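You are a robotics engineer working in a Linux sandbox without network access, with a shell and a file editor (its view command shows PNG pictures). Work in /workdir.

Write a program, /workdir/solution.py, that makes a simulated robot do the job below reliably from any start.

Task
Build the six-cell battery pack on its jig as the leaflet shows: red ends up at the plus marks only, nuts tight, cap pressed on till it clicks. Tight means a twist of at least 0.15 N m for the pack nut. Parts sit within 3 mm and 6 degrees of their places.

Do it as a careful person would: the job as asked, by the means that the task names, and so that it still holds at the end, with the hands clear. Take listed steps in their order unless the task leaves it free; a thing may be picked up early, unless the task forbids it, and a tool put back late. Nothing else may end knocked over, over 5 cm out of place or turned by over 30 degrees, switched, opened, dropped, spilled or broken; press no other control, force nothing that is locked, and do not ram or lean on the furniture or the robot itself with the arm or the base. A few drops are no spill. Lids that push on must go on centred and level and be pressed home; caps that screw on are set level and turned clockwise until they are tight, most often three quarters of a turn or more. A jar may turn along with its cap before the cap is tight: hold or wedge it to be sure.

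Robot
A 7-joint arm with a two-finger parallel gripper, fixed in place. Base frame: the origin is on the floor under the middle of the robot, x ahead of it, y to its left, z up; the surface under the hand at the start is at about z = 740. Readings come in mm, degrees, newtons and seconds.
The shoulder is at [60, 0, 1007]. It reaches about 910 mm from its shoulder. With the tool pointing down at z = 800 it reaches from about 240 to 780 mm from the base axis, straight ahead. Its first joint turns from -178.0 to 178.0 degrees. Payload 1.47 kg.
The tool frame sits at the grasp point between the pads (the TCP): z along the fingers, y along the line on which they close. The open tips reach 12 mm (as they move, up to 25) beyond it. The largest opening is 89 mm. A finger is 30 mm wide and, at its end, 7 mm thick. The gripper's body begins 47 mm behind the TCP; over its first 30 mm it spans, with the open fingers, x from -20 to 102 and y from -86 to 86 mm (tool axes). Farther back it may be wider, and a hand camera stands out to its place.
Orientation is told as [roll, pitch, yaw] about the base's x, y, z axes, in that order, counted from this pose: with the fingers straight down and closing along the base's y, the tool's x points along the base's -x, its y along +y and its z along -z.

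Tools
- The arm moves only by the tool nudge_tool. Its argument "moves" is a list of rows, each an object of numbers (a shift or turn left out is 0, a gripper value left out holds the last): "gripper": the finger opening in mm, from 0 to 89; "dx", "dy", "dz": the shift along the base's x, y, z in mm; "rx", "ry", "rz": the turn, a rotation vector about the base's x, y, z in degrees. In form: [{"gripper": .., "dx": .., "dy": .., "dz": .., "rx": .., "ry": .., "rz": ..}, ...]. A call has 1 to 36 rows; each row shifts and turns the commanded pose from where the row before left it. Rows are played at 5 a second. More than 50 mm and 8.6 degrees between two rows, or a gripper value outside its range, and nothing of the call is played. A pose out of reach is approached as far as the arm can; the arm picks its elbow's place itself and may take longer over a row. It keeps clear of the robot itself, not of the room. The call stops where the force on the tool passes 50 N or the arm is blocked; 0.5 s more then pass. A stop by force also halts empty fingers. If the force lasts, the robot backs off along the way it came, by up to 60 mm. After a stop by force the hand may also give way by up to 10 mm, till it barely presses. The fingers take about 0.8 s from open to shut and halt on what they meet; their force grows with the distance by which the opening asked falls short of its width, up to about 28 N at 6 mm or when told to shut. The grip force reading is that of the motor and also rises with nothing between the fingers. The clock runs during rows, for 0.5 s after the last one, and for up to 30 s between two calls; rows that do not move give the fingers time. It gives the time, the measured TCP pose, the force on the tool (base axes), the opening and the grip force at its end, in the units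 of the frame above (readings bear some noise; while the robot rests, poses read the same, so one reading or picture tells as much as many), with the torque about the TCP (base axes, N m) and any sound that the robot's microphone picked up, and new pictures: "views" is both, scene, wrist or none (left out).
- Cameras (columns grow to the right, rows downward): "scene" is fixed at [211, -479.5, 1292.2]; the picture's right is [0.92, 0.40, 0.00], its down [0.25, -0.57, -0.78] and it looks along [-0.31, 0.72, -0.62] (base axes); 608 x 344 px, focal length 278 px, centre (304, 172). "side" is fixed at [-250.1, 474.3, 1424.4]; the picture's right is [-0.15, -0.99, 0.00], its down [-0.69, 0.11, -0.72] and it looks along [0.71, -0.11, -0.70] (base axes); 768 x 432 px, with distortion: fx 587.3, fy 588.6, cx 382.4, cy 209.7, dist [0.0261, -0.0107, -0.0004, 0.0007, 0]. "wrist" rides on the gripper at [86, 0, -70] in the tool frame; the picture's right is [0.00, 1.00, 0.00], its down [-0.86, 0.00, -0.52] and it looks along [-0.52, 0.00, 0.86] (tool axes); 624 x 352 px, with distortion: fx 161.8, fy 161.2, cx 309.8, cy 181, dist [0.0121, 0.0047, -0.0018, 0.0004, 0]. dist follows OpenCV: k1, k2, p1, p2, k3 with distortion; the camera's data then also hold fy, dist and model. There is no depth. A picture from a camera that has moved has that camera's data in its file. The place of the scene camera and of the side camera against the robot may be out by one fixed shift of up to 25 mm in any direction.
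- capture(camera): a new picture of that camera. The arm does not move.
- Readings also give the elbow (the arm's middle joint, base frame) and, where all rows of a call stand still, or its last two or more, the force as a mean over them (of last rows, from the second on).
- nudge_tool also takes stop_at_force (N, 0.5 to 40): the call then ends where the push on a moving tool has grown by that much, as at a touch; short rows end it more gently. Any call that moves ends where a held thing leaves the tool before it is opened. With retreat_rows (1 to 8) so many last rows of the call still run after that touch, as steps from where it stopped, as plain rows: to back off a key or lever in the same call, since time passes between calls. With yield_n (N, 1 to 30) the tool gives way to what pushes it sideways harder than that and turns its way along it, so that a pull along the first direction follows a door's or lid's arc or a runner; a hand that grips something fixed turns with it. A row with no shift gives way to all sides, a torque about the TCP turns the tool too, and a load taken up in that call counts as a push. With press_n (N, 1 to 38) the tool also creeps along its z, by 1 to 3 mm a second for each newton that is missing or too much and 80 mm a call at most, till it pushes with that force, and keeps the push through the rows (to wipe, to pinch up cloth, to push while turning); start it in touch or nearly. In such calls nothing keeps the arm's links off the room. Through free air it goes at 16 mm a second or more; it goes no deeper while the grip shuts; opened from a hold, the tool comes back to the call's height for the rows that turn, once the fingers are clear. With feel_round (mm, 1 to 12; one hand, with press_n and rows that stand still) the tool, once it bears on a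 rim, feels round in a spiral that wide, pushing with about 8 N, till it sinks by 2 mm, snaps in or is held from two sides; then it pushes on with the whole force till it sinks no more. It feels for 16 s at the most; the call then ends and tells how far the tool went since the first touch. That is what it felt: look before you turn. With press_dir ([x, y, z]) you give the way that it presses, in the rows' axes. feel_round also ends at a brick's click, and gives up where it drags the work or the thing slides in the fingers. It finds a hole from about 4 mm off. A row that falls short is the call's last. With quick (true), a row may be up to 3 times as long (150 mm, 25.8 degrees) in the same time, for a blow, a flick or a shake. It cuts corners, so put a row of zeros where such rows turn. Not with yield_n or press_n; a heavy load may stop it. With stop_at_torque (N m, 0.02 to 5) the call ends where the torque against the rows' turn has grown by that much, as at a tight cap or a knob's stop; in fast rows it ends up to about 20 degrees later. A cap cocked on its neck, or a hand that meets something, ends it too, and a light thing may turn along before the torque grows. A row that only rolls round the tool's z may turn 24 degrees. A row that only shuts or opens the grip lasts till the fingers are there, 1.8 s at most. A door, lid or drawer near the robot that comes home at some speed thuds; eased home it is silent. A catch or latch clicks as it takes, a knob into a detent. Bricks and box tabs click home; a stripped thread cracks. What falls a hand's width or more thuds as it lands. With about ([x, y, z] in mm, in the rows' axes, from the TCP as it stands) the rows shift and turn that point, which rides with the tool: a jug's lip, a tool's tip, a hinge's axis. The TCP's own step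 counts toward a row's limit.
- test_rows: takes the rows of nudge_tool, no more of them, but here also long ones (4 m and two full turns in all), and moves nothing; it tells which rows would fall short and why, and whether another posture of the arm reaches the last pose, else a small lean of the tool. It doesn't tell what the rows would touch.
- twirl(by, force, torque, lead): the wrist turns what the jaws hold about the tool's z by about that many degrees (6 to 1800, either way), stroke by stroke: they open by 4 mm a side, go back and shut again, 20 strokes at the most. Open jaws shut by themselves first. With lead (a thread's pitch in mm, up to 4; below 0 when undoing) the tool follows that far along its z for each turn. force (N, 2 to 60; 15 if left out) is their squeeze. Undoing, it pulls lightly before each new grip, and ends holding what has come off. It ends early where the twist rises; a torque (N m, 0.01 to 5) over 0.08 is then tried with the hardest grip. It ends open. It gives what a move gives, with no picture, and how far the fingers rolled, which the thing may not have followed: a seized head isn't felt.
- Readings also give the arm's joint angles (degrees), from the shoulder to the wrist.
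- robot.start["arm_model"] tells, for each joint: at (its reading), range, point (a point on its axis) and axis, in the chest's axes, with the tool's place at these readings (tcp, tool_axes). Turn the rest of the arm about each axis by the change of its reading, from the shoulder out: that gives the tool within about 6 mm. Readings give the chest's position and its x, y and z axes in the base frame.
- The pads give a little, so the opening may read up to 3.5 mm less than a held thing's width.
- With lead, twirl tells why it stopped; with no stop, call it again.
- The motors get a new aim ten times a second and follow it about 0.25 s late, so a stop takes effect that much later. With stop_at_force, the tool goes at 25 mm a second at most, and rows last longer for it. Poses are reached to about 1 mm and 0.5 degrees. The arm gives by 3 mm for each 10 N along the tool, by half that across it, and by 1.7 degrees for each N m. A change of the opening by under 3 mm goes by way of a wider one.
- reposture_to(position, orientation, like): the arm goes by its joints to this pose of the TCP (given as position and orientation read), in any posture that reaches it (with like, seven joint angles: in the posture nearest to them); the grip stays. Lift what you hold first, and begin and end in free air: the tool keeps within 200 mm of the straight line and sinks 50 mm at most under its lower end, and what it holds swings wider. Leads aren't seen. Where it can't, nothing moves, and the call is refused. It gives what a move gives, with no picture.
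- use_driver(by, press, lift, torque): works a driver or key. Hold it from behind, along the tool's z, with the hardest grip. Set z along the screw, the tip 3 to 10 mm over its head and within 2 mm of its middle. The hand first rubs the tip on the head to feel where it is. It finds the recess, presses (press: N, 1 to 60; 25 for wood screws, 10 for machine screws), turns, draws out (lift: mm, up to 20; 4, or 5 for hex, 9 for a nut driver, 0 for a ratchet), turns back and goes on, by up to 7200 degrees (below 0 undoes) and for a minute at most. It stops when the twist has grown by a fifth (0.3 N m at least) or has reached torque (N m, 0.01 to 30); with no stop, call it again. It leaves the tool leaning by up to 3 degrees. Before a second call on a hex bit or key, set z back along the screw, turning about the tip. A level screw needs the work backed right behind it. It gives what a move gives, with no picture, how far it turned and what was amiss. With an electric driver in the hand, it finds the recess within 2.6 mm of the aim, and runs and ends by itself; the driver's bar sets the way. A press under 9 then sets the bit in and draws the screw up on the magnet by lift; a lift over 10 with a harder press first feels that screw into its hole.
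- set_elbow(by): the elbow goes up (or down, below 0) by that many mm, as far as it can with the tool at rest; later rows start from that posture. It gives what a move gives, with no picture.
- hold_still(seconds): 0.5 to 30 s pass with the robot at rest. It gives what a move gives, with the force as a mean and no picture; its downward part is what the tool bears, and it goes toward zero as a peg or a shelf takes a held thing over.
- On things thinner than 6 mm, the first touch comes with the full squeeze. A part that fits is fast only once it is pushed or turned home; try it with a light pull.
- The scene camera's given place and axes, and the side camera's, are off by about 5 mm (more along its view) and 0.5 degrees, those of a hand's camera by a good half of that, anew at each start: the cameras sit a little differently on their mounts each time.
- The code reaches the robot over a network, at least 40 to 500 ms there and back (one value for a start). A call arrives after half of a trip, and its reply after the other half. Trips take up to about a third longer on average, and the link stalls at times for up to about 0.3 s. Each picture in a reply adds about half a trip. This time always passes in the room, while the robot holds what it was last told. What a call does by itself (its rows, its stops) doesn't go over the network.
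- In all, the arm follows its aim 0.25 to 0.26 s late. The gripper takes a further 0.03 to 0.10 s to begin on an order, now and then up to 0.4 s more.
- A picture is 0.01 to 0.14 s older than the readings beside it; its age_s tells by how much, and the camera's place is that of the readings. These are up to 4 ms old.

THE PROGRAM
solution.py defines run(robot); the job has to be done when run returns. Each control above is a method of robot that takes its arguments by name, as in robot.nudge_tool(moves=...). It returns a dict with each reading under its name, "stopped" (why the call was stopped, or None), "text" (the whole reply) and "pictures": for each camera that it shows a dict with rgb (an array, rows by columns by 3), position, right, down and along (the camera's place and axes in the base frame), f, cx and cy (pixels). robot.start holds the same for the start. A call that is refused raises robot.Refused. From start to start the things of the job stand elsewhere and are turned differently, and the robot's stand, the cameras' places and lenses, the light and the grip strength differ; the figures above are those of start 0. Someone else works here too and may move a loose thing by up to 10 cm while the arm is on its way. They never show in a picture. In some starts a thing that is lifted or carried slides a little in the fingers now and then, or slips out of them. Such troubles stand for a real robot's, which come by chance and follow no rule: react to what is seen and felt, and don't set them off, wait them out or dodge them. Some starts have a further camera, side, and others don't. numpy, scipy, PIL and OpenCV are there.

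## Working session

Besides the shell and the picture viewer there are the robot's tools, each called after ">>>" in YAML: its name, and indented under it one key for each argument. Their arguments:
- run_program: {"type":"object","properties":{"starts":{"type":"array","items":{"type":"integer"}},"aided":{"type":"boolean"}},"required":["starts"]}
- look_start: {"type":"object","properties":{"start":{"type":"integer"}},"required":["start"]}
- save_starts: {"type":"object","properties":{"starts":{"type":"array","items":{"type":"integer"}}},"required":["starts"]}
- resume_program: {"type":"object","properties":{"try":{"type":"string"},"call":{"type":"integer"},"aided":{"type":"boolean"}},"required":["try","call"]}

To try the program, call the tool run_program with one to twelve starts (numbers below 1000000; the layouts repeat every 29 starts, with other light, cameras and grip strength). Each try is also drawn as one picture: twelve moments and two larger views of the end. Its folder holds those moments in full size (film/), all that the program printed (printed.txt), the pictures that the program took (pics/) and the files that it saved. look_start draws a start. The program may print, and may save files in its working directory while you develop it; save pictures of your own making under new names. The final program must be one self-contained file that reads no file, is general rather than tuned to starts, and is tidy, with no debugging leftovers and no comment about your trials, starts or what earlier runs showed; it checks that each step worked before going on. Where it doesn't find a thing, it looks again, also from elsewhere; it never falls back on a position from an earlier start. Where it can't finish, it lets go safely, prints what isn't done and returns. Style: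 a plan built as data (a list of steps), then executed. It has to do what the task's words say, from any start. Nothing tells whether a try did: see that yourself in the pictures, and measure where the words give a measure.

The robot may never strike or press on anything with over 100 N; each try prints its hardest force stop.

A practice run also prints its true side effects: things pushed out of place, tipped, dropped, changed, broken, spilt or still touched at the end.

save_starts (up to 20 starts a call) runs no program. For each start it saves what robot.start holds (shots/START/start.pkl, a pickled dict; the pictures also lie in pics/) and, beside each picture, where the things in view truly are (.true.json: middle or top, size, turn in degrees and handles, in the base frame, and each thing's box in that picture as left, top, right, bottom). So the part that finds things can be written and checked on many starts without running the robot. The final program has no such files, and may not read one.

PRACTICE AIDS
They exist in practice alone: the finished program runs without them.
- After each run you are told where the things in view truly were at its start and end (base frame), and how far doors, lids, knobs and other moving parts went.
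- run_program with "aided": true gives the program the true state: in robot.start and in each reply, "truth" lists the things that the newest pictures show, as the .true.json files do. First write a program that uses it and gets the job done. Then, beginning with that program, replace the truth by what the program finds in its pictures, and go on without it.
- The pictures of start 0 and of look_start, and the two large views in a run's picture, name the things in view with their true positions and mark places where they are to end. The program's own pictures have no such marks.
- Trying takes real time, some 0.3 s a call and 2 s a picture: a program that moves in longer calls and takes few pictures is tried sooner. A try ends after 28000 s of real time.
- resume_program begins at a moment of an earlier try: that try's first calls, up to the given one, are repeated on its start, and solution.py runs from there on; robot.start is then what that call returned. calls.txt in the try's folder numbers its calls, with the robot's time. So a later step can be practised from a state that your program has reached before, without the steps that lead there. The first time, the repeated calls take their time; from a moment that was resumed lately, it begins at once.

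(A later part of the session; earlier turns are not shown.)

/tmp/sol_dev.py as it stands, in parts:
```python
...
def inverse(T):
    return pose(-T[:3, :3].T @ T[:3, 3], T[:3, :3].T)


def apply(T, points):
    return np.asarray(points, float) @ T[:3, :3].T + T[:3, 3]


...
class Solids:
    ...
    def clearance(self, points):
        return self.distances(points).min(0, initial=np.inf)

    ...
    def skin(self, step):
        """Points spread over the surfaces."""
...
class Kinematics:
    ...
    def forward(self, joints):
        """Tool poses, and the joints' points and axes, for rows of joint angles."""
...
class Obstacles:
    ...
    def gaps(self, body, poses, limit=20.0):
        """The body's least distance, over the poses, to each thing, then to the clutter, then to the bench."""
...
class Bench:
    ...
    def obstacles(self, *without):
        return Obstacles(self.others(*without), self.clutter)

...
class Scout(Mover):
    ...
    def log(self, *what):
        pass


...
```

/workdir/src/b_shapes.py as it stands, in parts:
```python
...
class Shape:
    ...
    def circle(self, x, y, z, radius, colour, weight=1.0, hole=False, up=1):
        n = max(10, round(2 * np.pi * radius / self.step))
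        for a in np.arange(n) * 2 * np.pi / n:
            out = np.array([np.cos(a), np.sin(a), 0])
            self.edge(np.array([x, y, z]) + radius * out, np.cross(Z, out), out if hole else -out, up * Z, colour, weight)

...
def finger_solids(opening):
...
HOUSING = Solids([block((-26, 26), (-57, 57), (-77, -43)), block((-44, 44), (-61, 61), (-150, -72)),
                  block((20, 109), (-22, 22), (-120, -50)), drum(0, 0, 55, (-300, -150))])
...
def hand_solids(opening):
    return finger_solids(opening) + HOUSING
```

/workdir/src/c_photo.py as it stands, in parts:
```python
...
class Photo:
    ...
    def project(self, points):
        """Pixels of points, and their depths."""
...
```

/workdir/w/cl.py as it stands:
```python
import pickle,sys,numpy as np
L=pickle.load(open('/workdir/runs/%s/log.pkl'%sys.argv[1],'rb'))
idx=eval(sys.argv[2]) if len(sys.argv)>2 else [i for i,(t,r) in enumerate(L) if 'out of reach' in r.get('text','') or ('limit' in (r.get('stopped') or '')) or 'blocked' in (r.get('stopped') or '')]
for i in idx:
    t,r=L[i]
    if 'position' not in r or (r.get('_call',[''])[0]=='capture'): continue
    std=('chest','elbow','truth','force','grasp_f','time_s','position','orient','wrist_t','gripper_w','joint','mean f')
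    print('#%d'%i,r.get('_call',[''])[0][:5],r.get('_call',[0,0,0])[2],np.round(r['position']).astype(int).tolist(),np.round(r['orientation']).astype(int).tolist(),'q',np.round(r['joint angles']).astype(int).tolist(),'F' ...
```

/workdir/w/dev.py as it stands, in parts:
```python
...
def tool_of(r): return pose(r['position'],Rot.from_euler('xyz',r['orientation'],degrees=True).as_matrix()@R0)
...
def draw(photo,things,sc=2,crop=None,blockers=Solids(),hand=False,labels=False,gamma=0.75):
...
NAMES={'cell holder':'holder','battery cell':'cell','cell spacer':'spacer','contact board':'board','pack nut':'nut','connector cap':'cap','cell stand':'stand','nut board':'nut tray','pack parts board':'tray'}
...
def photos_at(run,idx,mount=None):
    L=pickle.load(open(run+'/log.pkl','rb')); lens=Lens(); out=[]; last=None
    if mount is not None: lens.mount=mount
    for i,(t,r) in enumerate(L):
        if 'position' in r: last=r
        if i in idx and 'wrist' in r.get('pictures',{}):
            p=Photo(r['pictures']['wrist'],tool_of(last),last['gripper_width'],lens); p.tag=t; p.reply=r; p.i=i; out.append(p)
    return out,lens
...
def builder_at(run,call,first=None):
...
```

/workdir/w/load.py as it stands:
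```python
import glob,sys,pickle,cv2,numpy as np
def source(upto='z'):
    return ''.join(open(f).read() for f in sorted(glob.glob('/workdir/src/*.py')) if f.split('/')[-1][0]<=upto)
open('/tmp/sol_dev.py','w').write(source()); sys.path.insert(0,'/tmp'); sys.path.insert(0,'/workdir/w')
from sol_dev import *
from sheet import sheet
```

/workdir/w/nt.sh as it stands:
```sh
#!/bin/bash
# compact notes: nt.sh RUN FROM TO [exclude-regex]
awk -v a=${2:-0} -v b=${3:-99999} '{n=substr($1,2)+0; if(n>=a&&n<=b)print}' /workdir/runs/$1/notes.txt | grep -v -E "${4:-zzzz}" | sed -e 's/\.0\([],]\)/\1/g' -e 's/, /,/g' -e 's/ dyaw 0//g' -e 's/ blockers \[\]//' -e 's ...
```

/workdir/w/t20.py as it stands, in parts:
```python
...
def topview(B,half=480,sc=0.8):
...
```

>>> run_program:
  starts: [138,139,140,141,142,143,144,145,146,147,148,149]
  aided: true

```text
start 138: the program ran to its end; ended at 1058 s after 391 calls; force stops 0; side effects: none; picture: runs/041_start138/film.png
truly, at the start (base frame, mm): cell holder middle [455.0, 600.0, 783.0], turned -63.0 degrees; battery cell middle [206.0, 569.0, 780.0], turned -45.0 degrees; battery cell middle [179.0, 434.0, 775.0], turned -72.0 degrees; battery cell middle [175.0, 505.0, 775.0], turned 171.0 degrees; battery cell middle [280.0, 569.0, 780.0], turned -45.0 degrees; battery cell middle [380.0, 700.0, 775.0], turned -108.0 degrees; battery cell middle [317.0, 605.0, 780.0], turned -45.0 degrees; cell spacer middle [327.0, 383.0, 760.0], turned -39.0 degrees; contact board middle [386.0, 421.0, 748.0], turned -43.0 degrees; pack nut middle [617.0, 346.0, 749.0], turned -12.0 degrees; pack nut middle [609.0, 410.0, 752.0], turned -106.0 degrees; connector cap middle [433.0, 252.0, 748.0], turned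 19.0 degrees; red motor arm middle [564.0, 115.0, 770.0], turned -45.0 degrees; yellow motor arm middle [610.0, 161.0, 770.0], turned -45.0 degrees; yellow propeller middle [663.0, 214.0, 750.0], turned -47.0 degrees; yellow motor arm middle [656.0, 23.0, 770.0], turned -45.0 degrees
truly, at the end (base frame, mm): cell holder middle [413.0, 471.0, 791.0], turned -45.0 degrees; battery cell middle [456.0, 428.0, 787.0], turned 18.0 degrees; battery cell middle [405.0, 479.0, 787.0], turned -41.0 degrees; battery cell middle [439.0, 445.0, 787.0], turned -155.0 degrees; battery cell middle [388.0, 496.0, 787.0], turned -1.0 degrees; battery cell middle [371.0, 513.0, 787.0], turned -60.0 degrees; battery cell middle [422.0, 462.0, 787.0], turned 27.0 degrees; cell spacer middle [413.0, 471.0, 815.0], turned -45.0 degrees; contact board middle [414.0, 471.0, 830.0], turned -45.0 degrees; pack nut middle [471.0, 412.0, 831.0], turned -85.0 degrees; pack nut middle [356.0, 529.0, 831.0], turned -85.0 degrees; connector cap middle [414.0, 471.0, 835.0], turned 135.0 degrees; pack parts board middle [308.0, 359.0, 747.0], turned -39.0 degrees; cell stand middle [262.0, 587.0, 750.0], turned -45.0 degrees; battery pack leaflet middle [631.0, 653.0, 873.0], turned -45.0 degrees; nut board middle [576.0, 338.0, 747.0], turned -19.0 degrees
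The pack is built.

start 139: the program ran to its end; ended at 1123 s after 424 calls; force stops 0; side effects: none; picture: runs/041_start139/film.png
truly, at the start (base frame, mm): cell holder middle [474.0, 461.0, 783.0], turned 138.0 degrees; battery cell middle [202.0, 496.0, 780.0], turned -50.0 degrees; battery cell middle [142.0, 383.0, 775.0], turned -47.0 degrees; battery cell middle [376.0, 574.0, 775.0], turned -13.0 degrees; battery cell middle [275.0, 490.0, 780.0], turned -50.0 degrees; battery cell middle [165.0, 577.0, 775.0], turned -4.0 degrees; battery cell middle [315.0, 523.0, 780.0], turned -50.0 degrees; cell spacer middle [338.0, 325.0, 760.0], turned -41.0 degrees; contact board middle [263.0, 298.0, 761.0], turned 130.0 degrees; pack nut middle [491.0, 307.0, 750.0], turned 22.0 degrees; pack nut middle [661.0, 375.0, 746.0], turned -59.0 degrees; connector cap middle [567.0, 211.0, 748.0], turned 1.0 degrees; pack parts board middle [318.0, 301.0, 747.0], turned -41.0 degrees; nut board middle [525.0, 253.0, 747.0], turned -45.0 degrees; red motor arm middle [564.0, 44.0, 770.0], turned -45.0 degrees; yellow motor arm middle [610.0, 90.0, 770.0], turned -45.0 degrees
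truly, at the end (base frame, mm): cell holder middle [414.0, 399.0, 791.0], turned -45.0 degrees; battery cell middle [457.0, 357.0, 787.0], turned -118.0 degrees; battery cell middle [405.0, 408.0, 787.0], turned -13.0 degrees; battery cell middle [371.0, 442.0, 787.0], turned 64.0 degrees; battery cell middle [422.0, 391.0, 787.0], turned 61.0 degrees; battery cell middle [439.0, 374.0, 787.0], turned -104.0 degrees; battery cell middle [389.0, 425.0, 787.0], turned 28.0 degrees; cell spacer middle [414.0, 399.0, 815.0], turned 135.0 degrees; contact board middle [414.0, 399.0, 830.0], turned -45.0 degrees; pack nut middle [472.0, 341.0, 831.0], turned 14.0 degrees; pack nut middle [356.0, 457.0, 831.0], turned -26.0 degrees; connector cap middle [414.0, 399.0, 835.0], turned 135.0 degrees; pack parts board middle [318.0, 301.0, 747.0], turned -41.0 degrees; cell stand middle [259.0, 510.0, 750.0], turned -50.0 degrees; nut board middle [525.0, 253.0, 747.0], turned -45.0 degrees; battery pack leaflet middle [569.0, 686.0, 873.0], turned -44.0 degrees
Trying to put in cell 3 with its red end down: the cell doesn't sit in its place.
The pack is built.

start 140: the program ran to its end; ended at 1067 s after 376 calls; force stops 0; side effects: none; picture: runs/041_start140/film.png
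truly, at the start (base frame, mm): cell holder middle [582.0, 312.0, 783.0], turned 113.0 degrees; battery cell middle [369.0, 419.0, 780.0], turned -52.0 degrees; battery cell middle [280.0, 345.0, 775.0], turned 38.0 degrees; battery cell middle [306.0, 393.0, 775.0], turned 5.0 degrees; battery cell middle [442.0, 410.0, 780.0], turned -52.0 degrees; battery cell middle [239.0, 421.0, 775.0], turned 139.0 degrees; battery cell middle [483.0, 442.0, 780.0], turned -52.0 degrees; cell spacer middle [409.0, 148.0, 760.0], turned -44.0 degrees; contact board middle [549.0, -20.0, 748.0], turned -143.0 degrees; pack nut middle [622.0, 87.0, 752.0], turned -56.0 degrees; pack nut middle [704.0, 193.0, 746.0], turned 107.0 degrees; connector cap middle [574.0, 54.0, 754.0], turned -56.0 degrees; black plug middle [195.0, 492.0, 747.0], turned -45.0 degrees; yellow plug middle [173.0, 541.0, 747.0], turned -45.0 degrees; red plug middle [145.0, 584.0, 747.0], turned -45.0 degrees; white plug middle [117.0, 626.0, 746.0], turned -45.0 degrees
truly, at the end (base frame, mm): cell holder middle [484.0, 258.0, 791.0], turned -45.0 degrees; battery cell middle [527.0, 216.0, 787.0], turned -146.0 degrees; battery cell middle [442.0, 301.0, 787.0], turned -62.0 degrees; battery cell middle [476.0, 267.0, 787.0], turned -75.0 degrees; battery cell middle [459.0, 284.0, 787.0], turned -144.0 degrees; battery cell middle [510.0, 233.0, 787.0], turned 47.0 degrees; battery cell middle [493.0, 250.0, 787.0], turned -173.0 degrees; cell spacer middle [484.0, 259.0, 815.0], turned -45.0 degrees; contact board middle [485.0, 259.0, 830.0], turned -45.0 degrees; pack nut middle [542.0, 200.0, 831.0], turned 173.0 degrees; pack nut middle [427.0, 316.0, 831.0], turned 170.0 degrees; connector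 cap middle [485.0, 259.0, 835.0], turned -45.0 degrees; pack parts board middle [387.0, 126.0, 747.0], turned -44.0 degrees; cell stand middle [425.0, 430.0, 750.0], turned -52.0 degrees; battery pack leaflet middle [706.0, 422.0, 873.0], turned -45.0 degrees; nut board middle [622.0, 87.0, 747.0], turned -56.0 degrees
The pack is built.

start 141: the program ran to its end; ended at 1128 s after 414 calls; force stops 0; side effects: none; picture: runs/041_start141/film.png
truly, at the start (base frame, mm): cell holder middle [520.0, 469.0, 783.0], turned 149.0 degrees; battery cell middle [268.0, 411.0, 780.0], turned -48.0 degrees; battery cell middle [181.0, 368.0, 775.0], turned 173.0 degrees; battery cell middle [270.0, 516.0, 775.0], turned 18.0 degrees; battery cell middle [342.0, 407.0, 780.0], turned -48.0 degrees; battery cell middle [425.0, 562.0, 775.0], turned -123.0 degrees; battery cell middle [380.0, 442.0, 780.0], turned -48.0 degrees; cell spacer middle [399.0, 245.0, 760.0], turned -49.0 degrees; contact board middle [352.0, 204.0, 763.0], turned -49.0 degrees; pack nut middle [558.0, 189.0, 746.0], turned 149.0 degrees; pack nut middle [517.0, 291.0, 754.0], turned 60.0 degrees; connector cap middle [618.0, 115.0, 754.0], turned 128.0 degrees; pack parts board middle [375.0, 225.0, 747.0], turned -49.0 degrees; cell stand middle [324.0, 426.0, 750.0], turned -48.0 degrees; nut board middle [623.0, 150.0, 747.0], turned -50.0 degrees; battery pack leaflet middle [664.0, 584.0, 873.0], turned -36.0 degrees
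truly, at the end (base frame, mm): cell holder middle [485.0, 329.0, 791.0], turned -45.0 degrees; battery cell middle [527.0, 286.0, 787.0], turned -126.0 degrees; battery cell middle [510.0, 303.0, 787.0], turned 103.0 degrees; battery cell middle [476.0, 337.0, 787.0], turned -29.0 degrees; battery cell middle [493.0, 320.0, 787.0], turned -138.0 degrees; battery cell middle [443.0, 371.0, 787.0], turned 100.0 degrees; battery cell middle [459.0, 354.0, 787.0], turned -159.0 degrees; cell spacer middle [485.0, 328.0, 815.0], turned 135.0 degrees; contact board middle [485.0, 329.0, 830.0], turned -45.0 degrees; pack nut middle [427.0, 387.0, 831.0], turned -119.0 degrees; pack nut middle [542.0, 270.0, 831.0], turned -13.0 degrees; connector cap middle [485.0, 329.0, 835.0], turned 135.0 degrees; pack parts board middle [375.0, 225.0, 747.0], turned -49.0 degrees; cell stand middle [325.0, 425.0, 750.0], turned -48.0 degrees; nut board middle [623.0, 150.0, 747.0], turned -50.0 degrees; battery pack leaflet middle [664.0, 584.0, 873.0], turned -36.0 degrees
The pack is built.

start 142: the program ran to its end; ended at 1145 s after 409 calls; force stops 0; side effects: none; picture: runs/041_start142/film.png
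truly, at the start (base frame, mm): 
truly, at the end (base frame, mm): cell holder middle [520.0, 364.0, 791.0], turned -45.0 degrees; battery cell middle [563.0, 322.0, 787.0], turned -114.0 degrees; battery cell middle [511.0, 373.0, 787.0], turned -55.0 degrees; battery cell middle [478.0, 407.0, 787.0], turned -90.0 degrees; battery cell middle [529.0, 356.0, 787.0], turned -153.0 degrees; battery cell middle [546.0, 339.0, 787.0], turned -136.0 degrees; battery cell middle [494.0, 390.0, 787.0], turned -93.0 degrees; cell spacer middle [520.0, 364.0, 815.0], turned -45.0 degrees; contact board middle [520.0, 365.0, 830.0], turned -45.0 degrees; pack nut middle [578.0, 306.0, 831.0], turned -66.0 degrees; pack nut middle [462.0, 422.0, 831.0], turned 8.0 degrees; connector cap middle [520.0, 365.0, 835.0], turned 135.0 degrees; pack parts board middle [428.0, 237.0, 747.0], turned -41.0 degrees; cell stand middle [370.0, 462.0, 750.0], turned -47.0 degrees; nut board middle [631.0, 218.0, 747.0], turned -45.0 degrees; battery pack leaflet middle [717.0, 609.0, 873.0], turned -50.0 degrees
The pack is built.

start 143: the program ran to its end; ended at 1056 s after 418 calls; force stops 0; side effects: none; picture: runs/041_start143/film.png
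truly, at the start (base frame, mm): 
truly, at the end (base frame, mm): cell holder middle [484.0, 329.0, 791.0], turned -45.0 degrees; battery cell middle [526.0, 287.0, 787.0], turned -148.0 degrees; battery cell middle [442.0, 372.0, 787.0], turned 53.0 degrees; battery cell middle [475.0, 338.0, 787.0], turned -146.0 degrees; battery cell middle [459.0, 355.0, 787.0], turned -94.0 degrees; battery cell middle [510.0, 304.0, 787.0], turned 89.0 degrees; battery cell middle [492.0, 321.0, 787.0], turned -127.0 degrees; cell spacer middle [484.0, 329.0, 815.0], turned -45.0 degrees; contact board middle [484.0, 330.0, 830.0], turned -45.0 degrees; pack nut middle [426.0, 387.0, 831.0], turned -75.0 degrees; pack nut middle [542.0, 271.0, 831.0], turned -101.0 degrees; connector cap middle [484.0, 330.0, 835.0], turned -45.0 degrees; pack parts board middle [389.0, 233.0, 747.0], turned -45.0 degrees; cell stand middle [333.0, 445.0, 750.0], turned -45.0 degrees; nut board middle [595.0, 182.0, 747.0], turned -45.0 degrees; battery pack leaflet middle [681.0, 526.0, 873.0], turned -45.0 degrees
Trying to put the holder in the jig: a move ended early: stopped in row 4: the held thing left the tool; the commanded pose is now the measured one.
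Freeing the hand: the hand can't draw back: stopped in row 1: the held thing left the tool; the commanded pose is now the measured one.
The pack is built.

start 144: the program ran to its end; ended at 1046 s after 373 calls; force stops 0; side effects: none; picture: runs/041_start144/film.png
truly, at the start (base frame, mm): cell holder middle [617.0, 14.0, 783.0], turned -81.0 degrees; battery cell middle [398.0, 156.0, 780.0], turned -90.0 degrees; battery cell middle [398.0, 104.0, 780.0], turned -90.0 degrees; battery cell middle [410.0, 248.0, 775.0], turned 47.0 degrees; battery cell middle [450.0, 104.0, 780.0], turned -90.0 degrees; battery cell middle [555.0, 139.0, 775.0], turned -85.0 degrees; battery cell middle [502.0, 104.0, 780.0], turned -90.0 degrees; cell spacer middle [379.0, -70.0, 760.0], turned -81.0 degrees; contact board middle [314.0, 154.0, 748.0], turned 66.0 degrees; pack nut middle [467.0, -179.0, 751.0], turned 25.0 degrees; pack nut middle [380.0, -308.0, 746.0], turned 69.0 degrees; connector cap middle [325.0, -273.0, 748.0], turned -92.0 degrees; cell stand middle [450.0, 130.0, 750.0], turned -90.0 degrees; pack parts board middle [348.0, -74.0, 747.0], turned -81.0 degrees; black plug middle [435.0, 310.0, 747.0], turned -90.0 degrees; yellow plug middle [454.0, 360.0, 747.0], turned -90.0 degrees
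truly, at the end (base frame, mm): cell holder middle [475.0, -60.0, 791.0], turned -90.0 degrees; battery cell middle [475.0, -120.0, 787.0], turned 158.0 degrees; battery cell middle [475.0, 0.0, 787.0], turned 133.0 degrees; battery cell middle [475.0, -96.0, 787.0], turned -51.0 degrees; battery cell middle [475.0, -24.0, 787.0], turned 136.0 degrees; battery cell middle [475.0, -48.0, 787.0], turned -156.0 degrees; battery cell middle [475.0, -72.0, 787.0], turned 172.0 degrees; cell spacer middle [475.0, -60.0, 815.0], turned -90.0 degrees; contact board middle [475.0, -60.0, 830.0], turned -90.0 degrees; pack nut middle [475.0, -142.0, 831.0], turned -26.0 degrees; pack nut middle [475.0, 22.0, 831.0], turned 163.0 degrees; connector cap middle [475.0, -60.0, 835.0], turned -90.0 degrees; pack parts board middle [348.0, -74.0, 747.0], turned -81.0 degrees; nut board middle [450.0, -242.0, 747.0], turned -90.0 degrees; cell stand middle [451.0, 130.0, 750.0], turned -90.0 degrees; battery pack leaflet middle [780.0, -27.0, 873.0], turned -94.0 degrees
The pack is built.

start 145: the program ran to its end; ended at 978 s after 376 calls; force stops 0; side effects: none; picture: runs/041_start145/film.png
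truly, at the start (base frame, mm): cell holder middle [413.0, 462.0, 783.0], turned 134.0 degrees; battery cell middle [136.0, 498.0, 780.0], turned -45.0 degrees; battery cell middle [173.0, 461.0, 780.0], turned -45.0 degrees; battery cell middle [231.0, 642.0, 775.0], turned -150.0 degrees; battery cell middle [209.0, 498.0, 780.0], turned -45.0 degrees; battery cell middle [341.0, 594.0, 775.0], turned 63.0 degrees; battery cell middle [246.0, 535.0, 780.0], turned -45.0 degrees; cell spacer middle [254.0, 302.0, 760.0], turned -47.0 degrees; contact board middle [209.0, 259.0, 763.0], turned -47.0 degrees; pack nut middle [423.0, 276.0, 747.0], turned -124.0 degrees; pack nut middle [545.0, 406.0, 746.0], turned -143.0 degrees; connector cap middle [425.0, 131.0, 748.0], turned -177.0 degrees; black plug middle [53.0, 633.0, 747.0], turned -45.0 degrees; cell stand middle [191.0, 516.0, 750.0], turned -45.0 degrees; yellow plug middle [31.0, 682.0, 747.0], turned -45.0 degrees; red plug middle [4.0, 725.0, 747.0], turned -45.0 degrees
truly, at the end (base frame, mm): cell holder middle [343.0, 399.0, 791.0], turned -45.0 degrees; battery cell middle [385.0, 357.0, 787.0], turned 7.0 degrees; battery cell middle [300.0, 442.0, 787.0], turned 0.0 degrees; battery cell middle [368.0, 374.0, 787.0], turned 2.0 degrees; battery cell middle [317.0, 425.0, 787.0], turned 12.0 degrees; battery cell middle [334.0, 408.0, 787.0], turned 138.0 degrees; battery cell middle [351.0, 391.0, 787.0], turned -6.0 degrees; cell spacer middle [343.0, 400.0, 815.0], turned -45.0 degrees; contact board middle [343.0, 400.0, 830.0], turned -45.0 degrees; pack nut middle [285.0, 457.0, 831.0], turned 11.0 degrees; pack nut middle [401.0, 342.0, 831.0], turned 58.0 degrees; connector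 cap middle [343.0, 400.0, 835.0], turned -45.0 degrees; pack parts board middle [231.0, 280.0, 747.0], turned -47.0 degrees; cell stand middle [191.0, 516.0, 750.0], turned -45.0 degrees; nut board middle [454.0, 253.0, 747.0], turned -45.0 degrees; battery pack leaflet middle [472.0, 691.0, 873.0], turned -35.0 degrees
The pack is built.

start 146: the program ran to its end; ended at 1400 s after 521 calls; force stops 0; side effects: none; picture: runs/041_start146/film.png
truly, at the start (base frame, mm): cell holder middle [408.0, 582.0, 783.0], turned -50.0 degrees; battery cell middle [242.0, 462.0, 780.0], turned -45.0 degrees; battery cell middle [279.0, 426.0, 780.0], turned -45.0 degrees; battery cell middle [214.0, 414.0, 775.0], turned 79.0 degrees; battery cell middle [315.0, 462.0, 780.0], turned -45.0 degrees; battery cell middle [263.0, 588.0, 775.0], turned -39.0 degrees; battery cell middle [352.0, 499.0, 780.0], turned -45.0 degrees; cell spacer middle [352.0, 289.0, 760.0], turned -50.0 degrees; contact board middle [385.0, 335.0, 748.0], turned -52.0 degrees; pack nut middle [543.0, 287.0, 748.0], turned 80.0 degrees; pack nut middle [658.0, 385.0, 746.0], turned 113.0 degrees; connector cap middle [476.0, 136.0, 748.0], turned 138.0 degrees; black plug middle [159.0, 598.0, 747.0], turned -45.0 degrees; yellow plug middle [138.0, 647.0, 747.0], turned -45.0 degrees; cell stand middle [297.0, 481.0, 750.0], turned -45.0 degrees; red plug middle [110.0, 690.0, 747.0], turned -45.0 degrees
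truly, at the end (base frame, mm): cell holder middle [449.0, 365.0, 791.0], turned -45.0 degrees; battery cell middle [492.0, 322.0, 787.0], turned -154.0 degrees; battery cell middle [474.0, 339.0, 787.0], turned -147.0 degrees; battery cell middle [407.0, 407.0, 787.0], turned 143.0 degrees; battery cell middle [424.0, 390.0, 787.0], turned 2.0 degrees; battery cell middle [441.0, 373.0, 787.0], turned 14.0 degrees; battery cell middle [457.0, 356.0, 787.0], turned -146.0 degrees; cell spacer middle [449.0, 365.0, 815.0], turned 135.0 degrees; contact board middle [449.0, 365.0, 830.0], turned -45.0 degrees; pack nut middle [391.0, 423.0, 831.0], turned 153.0 degrees; pack nut middle [507.0, 307.0, 831.0], turned -34.0 degrees; connector cap middle [449.0, 365.0, 835.0], turned 135.0 degrees; pack parts board middle [328.0, 268.0, 747.0], turned -49.0 degrees; cell stand middle [297.0, 481.0, 750.0], turned -45.0 degrees; nut board middle [560.0, 218.0, 747.0], turned -45.0 degrees; battery pack leaflet middle [616.0, 647.0, 873.0], turned -47.0 degrees
Trying to put in cell 1 with its red end up: a move ended early: stopped in row 4: the held thing left the tool; the commanded pose is now the measured one.
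Trying to press on the cap: the cap is no longer where it was.
The pack is built.

start 147: the program ran to its end; ended at 1197 s after 459 calls; force stops 0; side effects: none; picture: runs/041_start147/film.png
truly, at the start (base frame, mm): cell holder middle [468.0, 597.0, 783.0], turned 119.0 degrees; battery cell middle [277.0, 498.0, 780.0], turned -45.0 degrees; battery cell middle [281.0, 410.0, 775.0], turned 67.0 degrees; battery cell middle [246.0, 553.0, 775.0], turned -175.0 degrees; battery cell middle [351.0, 498.0, 780.0], turned -45.0 degrees; battery cell middle [213.0, 599.0, 775.0], turned 27.0 degrees; battery cell middle [387.0, 535.0, 780.0], turned -45.0 degrees; cell spacer middle [411.0, 326.0, 760.0], turned -45.0 degrees; contact board middle [391.0, 176.0, 748.0], turned -45.0 degrees; pack nut middle [566.0, 308.0, 748.0], turned 102.0 degrees; pack nut middle [624.0, 488.0, 746.0], turned 132.0 degrees; connector cap middle [523.0, 252.0, 748.0], turned -75.0 degrees; pack parts board middle [389.0, 304.0, 747.0], turned -45.0 degrees; cell stand middle [332.0, 516.0, 750.0], turned -45.0 degrees; nut board middle [595.0, 253.0, 747.0], turned -45.0 degrees
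truly, at the end (base frame, mm): cell holder middle [484.0, 400.0, 791.0], turned -45.0 degrees; battery cell middle [527.0, 357.0, 787.0], turned -157.0 degrees; battery cell middle [442.0, 442.0, 787.0], turned 135.0 degrees; battery cell middle [476.0, 409.0, 787.0], turned 89.0 degrees; battery cell middle [459.0, 425.0, 787.0], turned -5.0 degrees; battery cell middle [510.0, 374.0, 787.0], turned -70.0 degrees; battery cell middle [493.0, 391.0, 787.0], turned -148.0 degrees; cell spacer middle [484.0, 400.0, 815.0], turned 135.0 degrees; contact board middle [484.0, 400.0, 830.0], turned -45.0 degrees; pack nut middle [426.0, 458.0, 831.0], turned -110.0 degrees; pack nut middle [542.0, 342.0, 831.0], turned -17.0 degrees; connector cap middle [484.0, 400.0, 835.0], turned -45.0 degrees; pack parts board middle [389.0, 304.0, 747.0], turned -45.0 degrees; cell stand middle [332.0, 516.0, 750.0], turned -45.0 degrees; nut board middle [595.0, 253.0, 747.0], turned -45.0 degrees; battery pack leaflet middle [728.0, 616.0, 873.0], turned -44.0 degrees
Trying to put on the first nut: the nut doesn't sit in its place.
The pack is built.

start 148: the program ran to its end; ended at 1290 s after 501 calls; force stops 1, the hardest at 50 N; side effects: none; picture: runs/041_start148/film.png
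truly, at the start (base frame, mm): cell holder middle [622.0, 397.0, 783.0], turned -51.0 degrees; battery cell middle [242.0, 462.0, 780.0], turned -45.0 degrees; battery cell middle [248.0, 409.0, 775.0], turned 10.0 degrees; battery cell middle [242.0, 570.0, 775.0], turned 177.0 degrees; battery cell middle [315.0, 462.0, 780.0], turned -45.0 degrees; battery cell middle [382.0, 600.0, 775.0], turned 161.0 degrees; battery cell middle [352.0, 499.0, 780.0], turned -45.0 degrees; cell spacer middle [375.0, 291.0, 760.0], turned -45.0 degrees; contact board middle [420.0, 128.0, 748.0], turned -21.0 degrees; pack nut middle [560.0, 218.0, 752.0], turned -45.0 degrees; pack nut middle [576.0, 257.0, 752.0], turned 134.0 degrees; connector cap middle [500.0, 241.0, 748.0], turned 107.0 degrees; red motor arm middle [599.0, 9.0, 770.0], turned -45.0 degrees; yellow motor arm middle [645.0, 55.0, 770.0], turned -45.0 degrees; yellow motor arm middle [691.0, -83.0, 770.0], turned -45.0 degrees; nut board middle [560.0, 218.0, 747.0], turned -45.0 degrees
truly, at the end (base frame, mm): cell holder middle [449.0, 364.0, 791.0], turned -45.0 degrees; battery cell middle [457.0, 356.0, 787.0], turned -101.0 degrees; battery cell middle [474.0, 339.0, 787.0], turned -107.0 degrees; battery cell middle [440.0, 373.0, 787.0], turned -174.0 degrees; battery cell middle [423.0, 390.0, 787.0], turned 1.0 degrees; battery cell middle [407.0, 407.0, 787.0], turned -121.0 degrees; battery cell middle [491.0, 322.0, 787.0], turned -17.0 degrees; cell spacer middle [449.0, 365.0, 815.0], turned -45.0 degrees; contact board middle [449.0, 365.0, 830.0], turned -45.0 degrees; pack nut middle [507.0, 306.0, 831.0], turned 173.0 degrees; pack nut middle [391.0, 423.0, 831.0], turned 132.0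 degrees; connector cap middle [449.0, 365.0, 835.0], turned 135.0 degrees; pack parts board middle [354.0, 269.0, 747.0], turned -45.0 degrees; nut board middle [560.0, 218.0, 747.0], turned -45.0 degrees; cell stand middle [296.0, 480.0, 750.0], turned -45.0 degrees; battery pack leaflet middle [646.0, 561.0, 873.0], turned -45.0 degrees
Trying to put in cell 1 with its red end up: a move ended early: stopped in row 5: the held thing left the tool; the commanded pose is now the measured one.
Trying to put in cell 2 with its red end up: the fingers met something on the way to the cell.
Trying to put in cell 2 with its red end up: a move ended early: stopped in row 11: the force on the tool passed its limit at 50 N (the readings are from after the stop); the commanded pose is now the measured one.
Trying to put in cell 2 with its red end down: a move ended early: stopped in row 4: the held thing left the tool; the commanded pose is now the measured one.
The pack is built.

start 149: the program ran to its end; ended at 972 s after 380 calls; force stops 0; side effects: none; picture: runs/041_start149/film.png
truly, at the start (base frame, mm): cell holder middle [457.0, 459.0, 783.0], turned -54.0 degrees; battery cell middle [147.0, 500.0, 780.0], turned -46.0 degrees; battery cell middle [130.0, 382.0, 775.0], turned 69.0 degrees; battery cell middle [55.0, 480.0, 775.0], turned 49.0 degrees; battery cell middle [220.0, 500.0, 780.0], turned -46.0 degrees; battery cell middle [160.0, 610.0, 775.0], turned -93.0 degrees; battery cell middle [257.0, 536.0, 780.0], turned -46.0 degrees; cell spacer middle [268.0, 289.0, 760.0], turned -48.0 degrees; contact board middle [221.0, 247.0, 763.0], turned -48.0 degrees; pack nut middle [511.0, 217.0, 746.0], turned -116.0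 degrees; pack nut middle [466.0, 369.0, 746.0], turned 56.0 degrees; connector cap middle [480.0, 176.0, 748.0], turned -73.0 degrees; pack parts board middle [244.0, 268.0, 747.0], turned -48.0 degrees; cell stand middle [202.0, 518.0, 750.0], turned -46.0 degrees; nut board middle [454.0, 253.0, 747.0], turned -45.0 degrees
truly, at the end (base frame, mm): cell holder middle [343.0, 399.0, 791.0], turned -45.0 degrees; battery cell middle [386.0, 357.0, 787.0], turned 3.0 degrees; battery cell middle [301.0, 442.0, 787.0], turned 118.0 degrees; battery cell middle [369.0, 374.0, 787.0], turned 72.0 degrees; battery cell middle [318.0, 425.0, 787.0], turned -3.0 degrees; battery cell middle [335.0, 408.0, 787.0], turned 69.0 degrees; battery cell middle [352.0, 391.0, 787.0], turned 26.0 degrees; cell spacer middle [344.0, 399.0, 815.0], turned -45.0 degrees; contact board middle [344.0, 400.0, 830.0], turned -45.0 degrees; pack nut middle [401.0, 341.0, 831.0], turned 99.0 degrees; pack nut middle [285.0, 457.0, 831.0], turned 57.0 degrees; connector cap middle [344.0, 400.0, 835.0], turned -45.0 degrees; pack parts board middle [244.0, 268.0, 747.0], turned -48.0 degrees; cell stand middle [202.0, 518.0, 750.0], turned -45.0 degrees; nut board middle [454.0, 253.0, 747.0], turned -45.0 degrees; battery pack leaflet middle [472.0, 670.0, 873.0], turned -47.0 degrees
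The pack is built.
```

```bash
cd /workdir/w; n=$(grep -m1 "passed its limit" ../runs/041_start148/notes.txt | sed 's/#\([0-9]*\).*/\1/'); ./nt.sh 041_start148 $((n-70)) $((n+25)) | uniq | head -50; python3 cl.py 041_start148 "range($n-12,$n+4)" | cut -c1-220
```

```text
#87 t185 !! a move ended early: stopped in row 5: the held thing left the tool
#93 t194 examine cell at [247,410,776]: 0.52/0.94 [197,428,751] d[-0.4 -0.3 -0.4] tilt 90/90
#101 t209 examine cell at [197,428,751]: 0.59/1.04 [197,428,752] d[ 0.1 -0.4  0.9] tilt 90/90
#108 t220 examine cell at [315,462,781]: 0.54/0.84 [315,462,781] d[-0.1 -0.   0.8] tilt 180/180
#113 t229 examine cell at [242,462,781]: 0.75/1.01 [241,462,781] d[-0.8 -0.2  0.7] tilt 180/180
#119 t239 examine cell at [381,599,775]: 0.76/0.76 [381,599,775] d[-0.7 -1.   0. ] tilt 0/0
#119 t239 move cost 1.4 grasp 0.5 open 39 tilt 0>0 goal [407,407,787]
#122 t245 standoff 0.76/64
#125 t250 gripped w 20.7 F [0,0.2,-0.6]
#129 t258 hold 0.50>0.32 d [0,-0,0.3] r [-0,-0,0] w 20.7 truth d[ 1.  -0.1 -0.2] tilt 0/0
#129 t258 track [-0.11,-0.46,0] 8.81
#133 t265 lower err [-0.4,-0,0.6] F [0.5,-0.1,1.1]
#136 t268 sits 0.54 off 1.0 lean 0.1 d[-0.2 -0.5 -0.5] tilt 0/0
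#136 t268 === put in cell 2 with its red end up
#143 t279 examine cell at [241,569,775]: 0.78/0.80 [241,570,775] d[-0.5 -0.4  0.4] tilt 0/0
#143 t279 move cost 2.7 grasp 0.5 open 39 tilt 0>0 goal [441,372,787]
#146 t290 standoff 0.70/64
#147 t292 !! the fingers met something on the way to the cell.
#154 t305 examine cell at [242,570,775]: 0.76/0.78 [242,569,775] d[-0.4 -0.6  0.3] tilt 0/0
#154 t305 move cost 2.8 grasp 0.5 open 39 tilt 0>0 goal [441,372,787]
#156 t313 !! a move ended early: stopped in row 11: the force on the tool passed its limit at 50 N (the readings are from after the stop)
#163 t325 examine cell at [242,569,775]: 0.78/0.78 [241,569,775] d[-0.5 -0.6  0.1] tilt 0/0
#163 t325 move cost 2.8 grasp 0.5 open 39 tilt 0>0 goal [441,372,787]
#166 t336 standoff 0.73/63
#169 t341 gripped w 20.7 F [0,-1,0]
#173 t348 hold 0.78>0.55 d [0,0,-1.3] r [-0,0,-0] w 20.7 truth d[ 1.8 -0.3  2.3] tilt 0/1
#173 t348 track [-0.62,-0.08,0] 14.61
#177 t355 lower err [0.7,0.3,2.7] F [2.5,-0.2,0.2]
#179 t374 lower err [1.1,-1,2.6] F [0.7,-0.1,1.4]
#144 nudge 3 [230, 568, 909] [0, 0, -163] q [74, 26, -1, 91, 0, 62, 57] F [-1, -1, 0] w89 
#145 nudge 24 [241, 569, 843] [0, 0, -24] q [56, 33, 20, 94, -13, 55, -75] F [0, 1, 1] w38 
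#147 nudge 6 [241, 570, 829] [0, 0, -24] q [56, 34, 19, 95, -14, 53, -75] F [0, 0, 1] w38 stopped in row 5: the force on the tool changed by as much as was asked; the commanded pose now lies on the row's line, as far alo
#148 nudge 5 [241, 568, 870] [0, 0, -24] q [56, 31, 21, 93, -12, 58, -76] F [0, -1, 1] w38 
#149 nudge 2 [241, 569, 899] [0, 0, -24] q [55, 29, 21, 90, -11, 62, -76] F [0, 0, 1] w38 
#150 nudge 9 [249, 561, 846] [0, 0, -52] q [58, 31, 16, 96, -11, 54, -50] F [-1, 0, -1] w89 
#152 nudge 2 [249, 560, 862] [0, 0, -52] q [57, 30, 17, 95, -10, 56, -51] F [0, 0, 0] w89 
#153 nudge 18 [232, 568, 847] [0, 0, -164] q [76, 31, -3, 95, 2, 55, 56] F [0, 0, 0] w89 
#155 nudge 3 [230, 568, 909] [0, 0, -164] q [75, 27, -2, 91, 1, 62, 56] F [-1, 1, 0] w89 
#156 nudge 11 [243, 570, 844] [0, 0, 158] q [78, 32, -7, 94, 5, 54, 91] F [0, -1, 0] w39 stops so far: 1, the hardest at 50 N | stopped in row 11: the force on the tool passed its limit at 50 N (the readings are from aft
#157 nudge 5 [243, 569, 885] [0, 0, 158] q [78, 29, -8, 92, 4, 60, 92] F [1, 1, 0] w39 stops so far: 1, the hardest at 50 N
#158 nudge 2 [244, 569, 899] [0, 0, 158] q [78, 28, -8, 90, 4, 62, 92] F [1, 0, 0] w39 stops so far: 1, the hardest at 50 N
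#159 nudge 11 [233, 567, 848] [0, 0, -164] q [73, 31, 0, 95, 0, 54, 57] F [0, 0, -1] w89 stops so far: 1, the hardest at 50 N
```

```bash
cd /workdir/w; ls ../runs/041_start148/film | head -20; cat > t38.py <<'EOF'
from dev import *
from t20 import topview
run='../runs/041_start148'
B=builder_at(run,156); im,px=topview(B)
L=pickle.load(open(run+'/log.pkl','rb'))
for i,col in ((147,(255,255,255)),(156,(255,0,255))):
    r=L[i][1]; T=tool_of(r); print(i,r['text'][:600]); 
    for p in apply(T,HOUSING.skin(12)):
        if p[2]<1000: cv2.circle(im,px(p),1,col,-1)
    j=np.array([r['joint angles']]); print(B.kinematics.forward(j)[2][0].round())
P,lens=photos_at(run,[146,152,154,161],B.arm.lens.mount); print([p.i for p in P])
ims=[draw(p,[],1) for p in P[:2]]
side=np.vstack(ims); side=np.vstack([side,np.zeros((768-len(side),624,3),np.uint8)])
cv2.imwrite('o.png',np.hstack([im,side]))
EOF
python3 t38.py
```

```text
00_0s.png
01_41s.png
02_91s.png
03_136s.png
04_200s.png
05_247s.png
06_348s.png
07_442s.png
08_624s.png
09_922s.png
10_1099s.png
11_1290s.png
147 time_s: 291.6
position: [241.1, 569.7, 829.1]
orientation: [0.1, 0.1, -24.3]
force: [-0.3, 0.1, 0.9]
wrist_torque: [0.04, -0.02, 0.02]
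gripper_width: 38.4
grasp_force: 0.1
joint angles: [56.3, 34.5, 19.4, 94.6, -13.5, 53.2, -75.0]
elbow: [157.8, 186.6, 1219.3]
joints allow a turn about the tool's z of: [290.0, -120.0]
chest position: [0.1, 0.2, 1007.0]
chest axes: [[1.0, 0.0, 0.0], [0.0, 1.0, 0.0], [0.0, 0.0, 1.0]]
stopped in row 5: the force on the tool changed by as much as was asked; the commanded pose now lies on the row's line, as far along as the tool got
[[  60.    0. 1007.]
 [  60.    0. 1007.]
 [ 152.  138. 1248.]
 [ 160.  182. 1220.]
 [ 230.  494. 1076.]
 [ 230.  494. 1076.]
 [ 242.  569.  979.]]
156 time_s: 312.8
position: [243.2, 569.7, 844.3]
orientation: [-0.1, -0.1, 157.8]
force: [-0.1, -0.6, 0.0]
wrist_torque: [0.02, -0.02, 0.06]
gripper_width: 39.1
grasp_force: 0.1
joint angles: [78.3, 32.0, -7.4, 94.0, 4.9, 54.3, 91.2]
elbow: [107.1, 192.9, 1228.2]
joints allow a turn about the tool's z of: [110.0, -300.0]
chest position: [0.1, 0.2, 1007.0]
chest axes: [[1.0, 0.0, 0.0], [0.0, 1.0, 0.0], [0.0, 0.0, 1.0]]
stops so far: 1, the hardest at 50 N
stopped in row 11: the force on the tool passed its limit at 50 N (the readings are from after the stop); the commanded pose is now the measured
[[  60.    0. 1007.]
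 [  60.    0. 1007.]
 [  92.  152. 1255.]
 [ 107.  194. 1228.]
 [ 216.  499. 1091.]
 [ 216.  499. 1091.]
 [ 243.  570.  994.]]
[146, 154]
```

View /workdir/w/o.png

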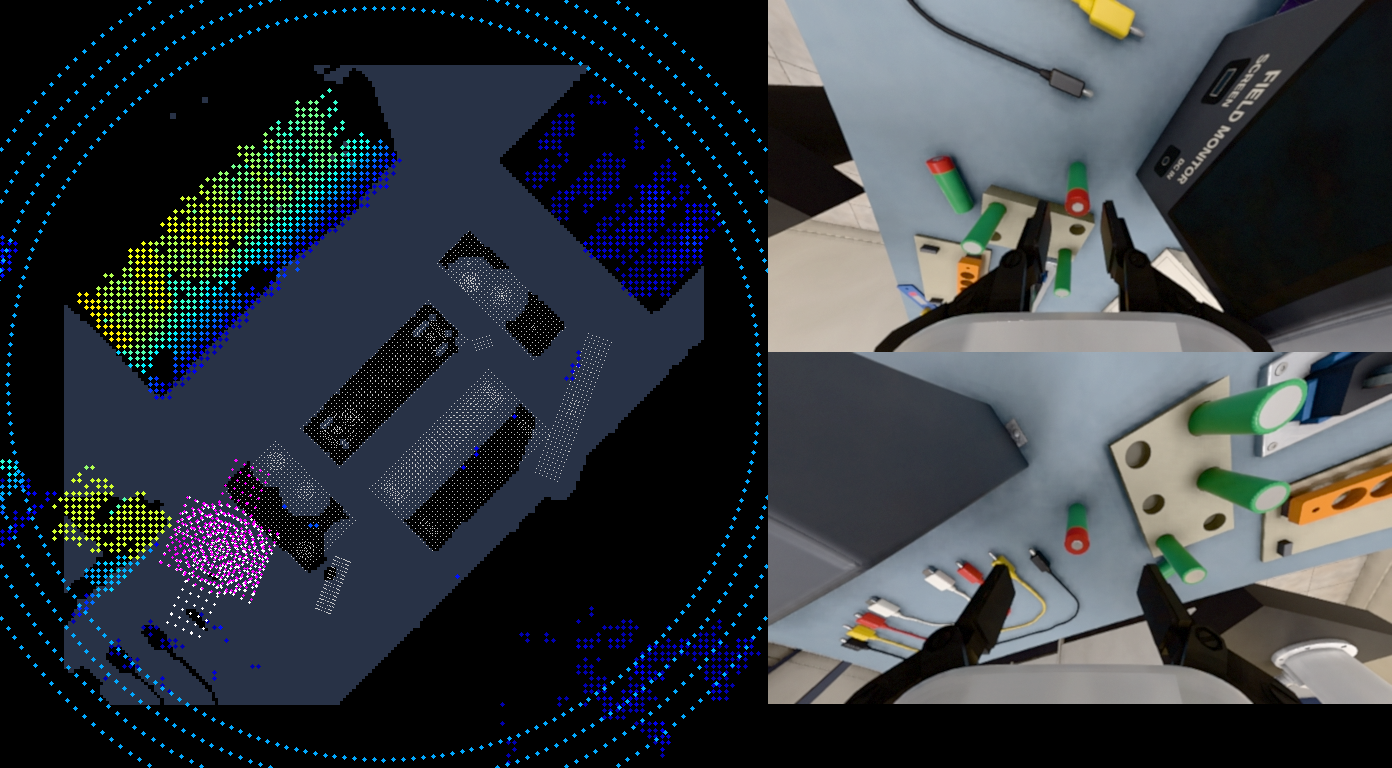

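```bash
cd /workdir/w; cat > t38.py <<'EOF'
from dev import *
run='../runs/041_start148'
B=builder_at(run,156)
L=pickle.load(open(run+'/log.pkl','rb'))
seen={}
for _,r in L:
    for t in r.get('truth',[]):
        if t['name'] not in NAMES: seen.setdefault(t['name'],t)
for n,t in seen.items(): print(n,{k:v for k,v in t.items() if k not in('name','box')})
ob=B.bench.obstacles()
for i in (147,156):
    T=tool_of(L[i][1]); print(i,ob.gaps(hand_solids(39),[T],60)[-2].round(1),ob.gaps(finger_solids(39),[T],60)[-2].round(1),ob.gaps(finger_solids(89),[T],60)[-2].round(1))
    c=B.bench.clutter; q=apply(inverse(T),c); d=hand_solids(39).clearance(q); k=np.argsort(d)[:4]; print(c[k].tolist(),q[k].round().tolist())
print(L[156][1]['_call'])
EOF
python3 t38.py | cut -c1-260
```

```text
red motor arm {'centre': [599.0, 9.0, 770.0], 'size': [104.0, 28.0, 30.0], 'yaw': -45.0, 'tilt': 0, 'foot_top_z': [755.0, 786.0]}
yellow motor arm {'centre': [645.0, 55.0, 770.0], 'size': [104.0, 28.0, 30.0], 'yaw': -45.0, 'tilt': 0, 'foot_top_z': [755.0, 786.0]}
battery pack leaflet {'centre': [646.0, 561.0, 873.0], 'size': [420.0, 193.0, 265.0], 'yaw': -45.0, 'tilt': 0, 'foot_top_z': [740.0, 1005.0]}
black plug {'centre': [159.0, 598.0, 747.0], 'size': [14.0, 14.0, 48.0], 'yaw': -45.0, 'tilt': 90, 'foot_top_z': [740.0, 754.0]}
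yellow plug {'centre': [138.0, 647.0, 747.0], 'size': [14.0, 14.0, 53.0], 'yaw': -45.0, 'tilt': 90, 'foot_top_z': [740.0, 754.0]}
yellow propeller {'centre': [699.0, 107.0, 750.0], 'size': [96.0, 15.0, 9.0], 'yaw': -47.0, 'tilt': 0, 'foot_top_z': [746.0, 755.0]}
red propeller {'centre': [745.0, 153.0, 750.0], 'size': [96.0, 15.0, 9.0], 'yaw': -39.0, 'tilt': 0, 'foot_top_z': [746.0, 755.0]}
red plug {'centre': [110.0, 690.0, 747.0], 'size': [14.0, 14.0, 48.0], 'yaw': -45.0, 'tilt': 90, 'foot_top_z': [740.0, 754.0]}
147 8 8 -11
[[272.0, 632.0, 864.0], [272.0, 632.0, 872.0], [272.0, 632.0, 880.0], [272.0, 632.0, 888.0]] [[-2.0, 70.0, -35.0], [-2.0, 70.0, -43.0], [-2.0, 70.0, -51.0], [-2.0, 70.0, -59.0]]
156 7 7 -3
[[272.0, 632.0, 872.0], [272.0, 632.0, 880.0], [272.0, 632.0, 888.0], [280.0, 632.0, 872.0]] [[3.0, -69.0, -28.0], [3.0, -69.0, -36.0], [3.0, -69.0, -44.0], [10.0, -72.0, -28.0]]
('nudge_tool', {}, 11)
```

```bash
cd /workdir/w; cat > t38.py <<'EOF'
from dev import *
from scipy.optimize import least_squares
run='../runs/041_start148'
B=builder_at(run,156)
P,lens=photos_at(run,[146,154],B.arm.lens.mount)
for p,px in zip(P,((369,178),(260,114))):
    print(least_squares(lambda v:p.project(np.array([[v[0],v[1],740.]]))[0][0]-px,[272,632]).x.round(1))
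c=B.bench.clutter; m=c[(np.linalg.norm(c[:,:2]-(272,632),axis=1)<40)]
for z in np.unique(m[:,2]):
    q=m[m[:,2]==z]; print(z,len(q),q[np.argmin(np.linalg.norm(q[:,:2]-(242,570),axis=1))][:2],end=' | ')
EOF
python3 t38.py | cut -c1-900; grep -n "def stereo" -A32 ../src/c_photo.py
```

```text
[283.5 631.5]
[274.3 630.6]
752.0 12 [272. 632.] | 760.0 11 [280. 632.] | 768.0 9 [272. 632.] | 776.0 8 [272. 632.] | 784.0 10 [272. 632.] | 792.0 7 [280. 632.] | 800.0 7 [272. 632.] | 808.0 7 [272. 632.] | 816.0 11 [272. 632.] | 824.0 5 [272. 632.] | 832.0 5 [272. 632.] | 840.0 4 [272. 632.] | 848.0 13 [272. 632.] | 856.0 10 [272. 632.] | 864.0 10 [272. 632.] | 872.0 15 [272. 632.] | 880.0 19 [272. 632.] | 888.0 22 [272. 632.] | 
```

```bash
cd /workdir/w; cat t26.py | head -50; (timeout 280 python3 t26.py 5 40 | tail -12)
```

```text
from t19 import *
import sys,io,contextlib
def rebare(B,run):
    S=pickle.load(open(run+'/states.pkl','rb')); st=pickle.loads(S[sorted(S)[1]]); b=B.bench
    pts=np.indices((*b.bare.shape,1)).reshape(3,-1).T*b.step+np.r_[b.corner,745]
    parts=solids_of(Thing(SH[n],T) for n,T,sc,pl,d in st['things'] if SH[n].grips and not d)
    b.bare=ndimage.distance_transform_edt(np.pad((b.bare>0)|(parts.clearance(pts)<20).reshape(b.bare.shape),1))[1:-1,1:-1]*b.step
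def at_step(run,text):
    S=pickle.load(open(run+'/states.pkl','rb')); k=[k for k in sorted(S) if text in pickle.loads(S[k])['step']][0]
    B=builder_at(run,k); rebare(B,run); return B
def scatter(B,th,up,rng):
    for _ in range(500):
        xy=apply(B.bench.jig.T,(rng.uniform(-230,230),rng.uniform(-190,150),0))[:2]; th.T=rest(th.shape,up,xy,rng.uniform(0,360))
        sk=apply(th.T,th.shape.skin)
        if B.bench.room(sk).min()>0 and solids_of(B.bench.others(th)).clearance(sk).min()>2: return xy
CASES=[('nut','second nut',NUT,-Z),('nut','second nut',NUT,Y),('cap','cap',CAP,-Z),('cap','cap',CAP,Y),('cap','cap',CAP,X),('board','contact',BOARD,spin(X,129)@Z),('board','contact',BOARD,-Z),('board','contact',BOARD,Y),
 ('spacer','spacer',SPACER,Y),('cell','2 with its red end down',CELL,Y),('cell','2 with its red end down',CELL,Z),('holder','holder',HOLDER,Y)]
if __name__=='__main__':
    rng=np.random.default_rng(int(sys.argv[1])); runs=sorted(glob.glob('../runs/029_*')+glob.glob('../runs/030_*'))
    for name,step,shape,up in CASES:
        if sys.argv[3:] and name not in sys.argv[3:]: continue
        for k in range(int(sys.argv[2])):
            run=runs[rng.integers(len(runs))]; B=at_step(run,step); th=B.bench.all(shape,False)[0]; xy=scatter(B,th,up,rng)
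            seat=B.bench.jig.T@pose((0,0,8)) if shape is HOLDER else B.seat(shape,{NUT:82,CELL:12}.get(shape,0))@(FLIP if shape is CELL else np.eye(4))
            T0=th.T; buf=io.StringIO(); t=time.process_time()
            with contextlib.redirect_stdout(buf): ok=chain(B,th,seat,-Z if shape is CELL else Z)
            L=buf.getvalue().splitlines()
            print(name,up.round(1),run[8:],apply(inverse(B.bench.jig.T),np.r_[xy,740])[:2].round(),'OK' if ok else 'FAIL',len(L),'%.0fs'%(time.process_time()-t),' '.join(re.sub(r'.*part tilt (\S+).*',r'\1',l).strip() for l in L),flush=True)
nut [-0. -0. -1.] 030_start63 [-227. -177.] OK 2 8s 180>107 90>0
nut [-0. -0. -1.] 030_start25 [-69. -65.] OK 3 18s 180>180 180>107 90>0
nut [-0. -0. -1.] 029_start17 [131. 130.] OK 3 18s 180>180 180>107 90>0
nut [-0. -0. -1.] 030_start24 [ 95. -74.] OK 2 9s 180>107 90>0
nut [-0. -0. -1.] 029_start20 [-207. -175.] OK 2 8s 180>107 90>0
nut [-0. -0. -1.] 029_start16 [-10.  93.] OK 2 6s 180>107 90>0
nut [-0. -0. -1.] 030_start23 [113. 135.] OK 2 7s 180>107 90>0
nut [-0. -0. -1.] 030_start22 [-200. -125.] OK 2 9s 180>107 90>0
nut [-0. -0. -1.] 029_start20 [ -5. 124.] OK 2 8s 180>107 90>0
nut [-0. -0. -1.] 030_start22 [-202. -117.] OK 2 9s 180>107 90>0
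nut [-0. -0. -1.] 029_start20 [221. 113.] OK 3 21s 180>180 180>107 90>0
nut [-0. -0. -1.] 030_start23 [ 51. 123.] OK 2 9s 180>107 90>0
```

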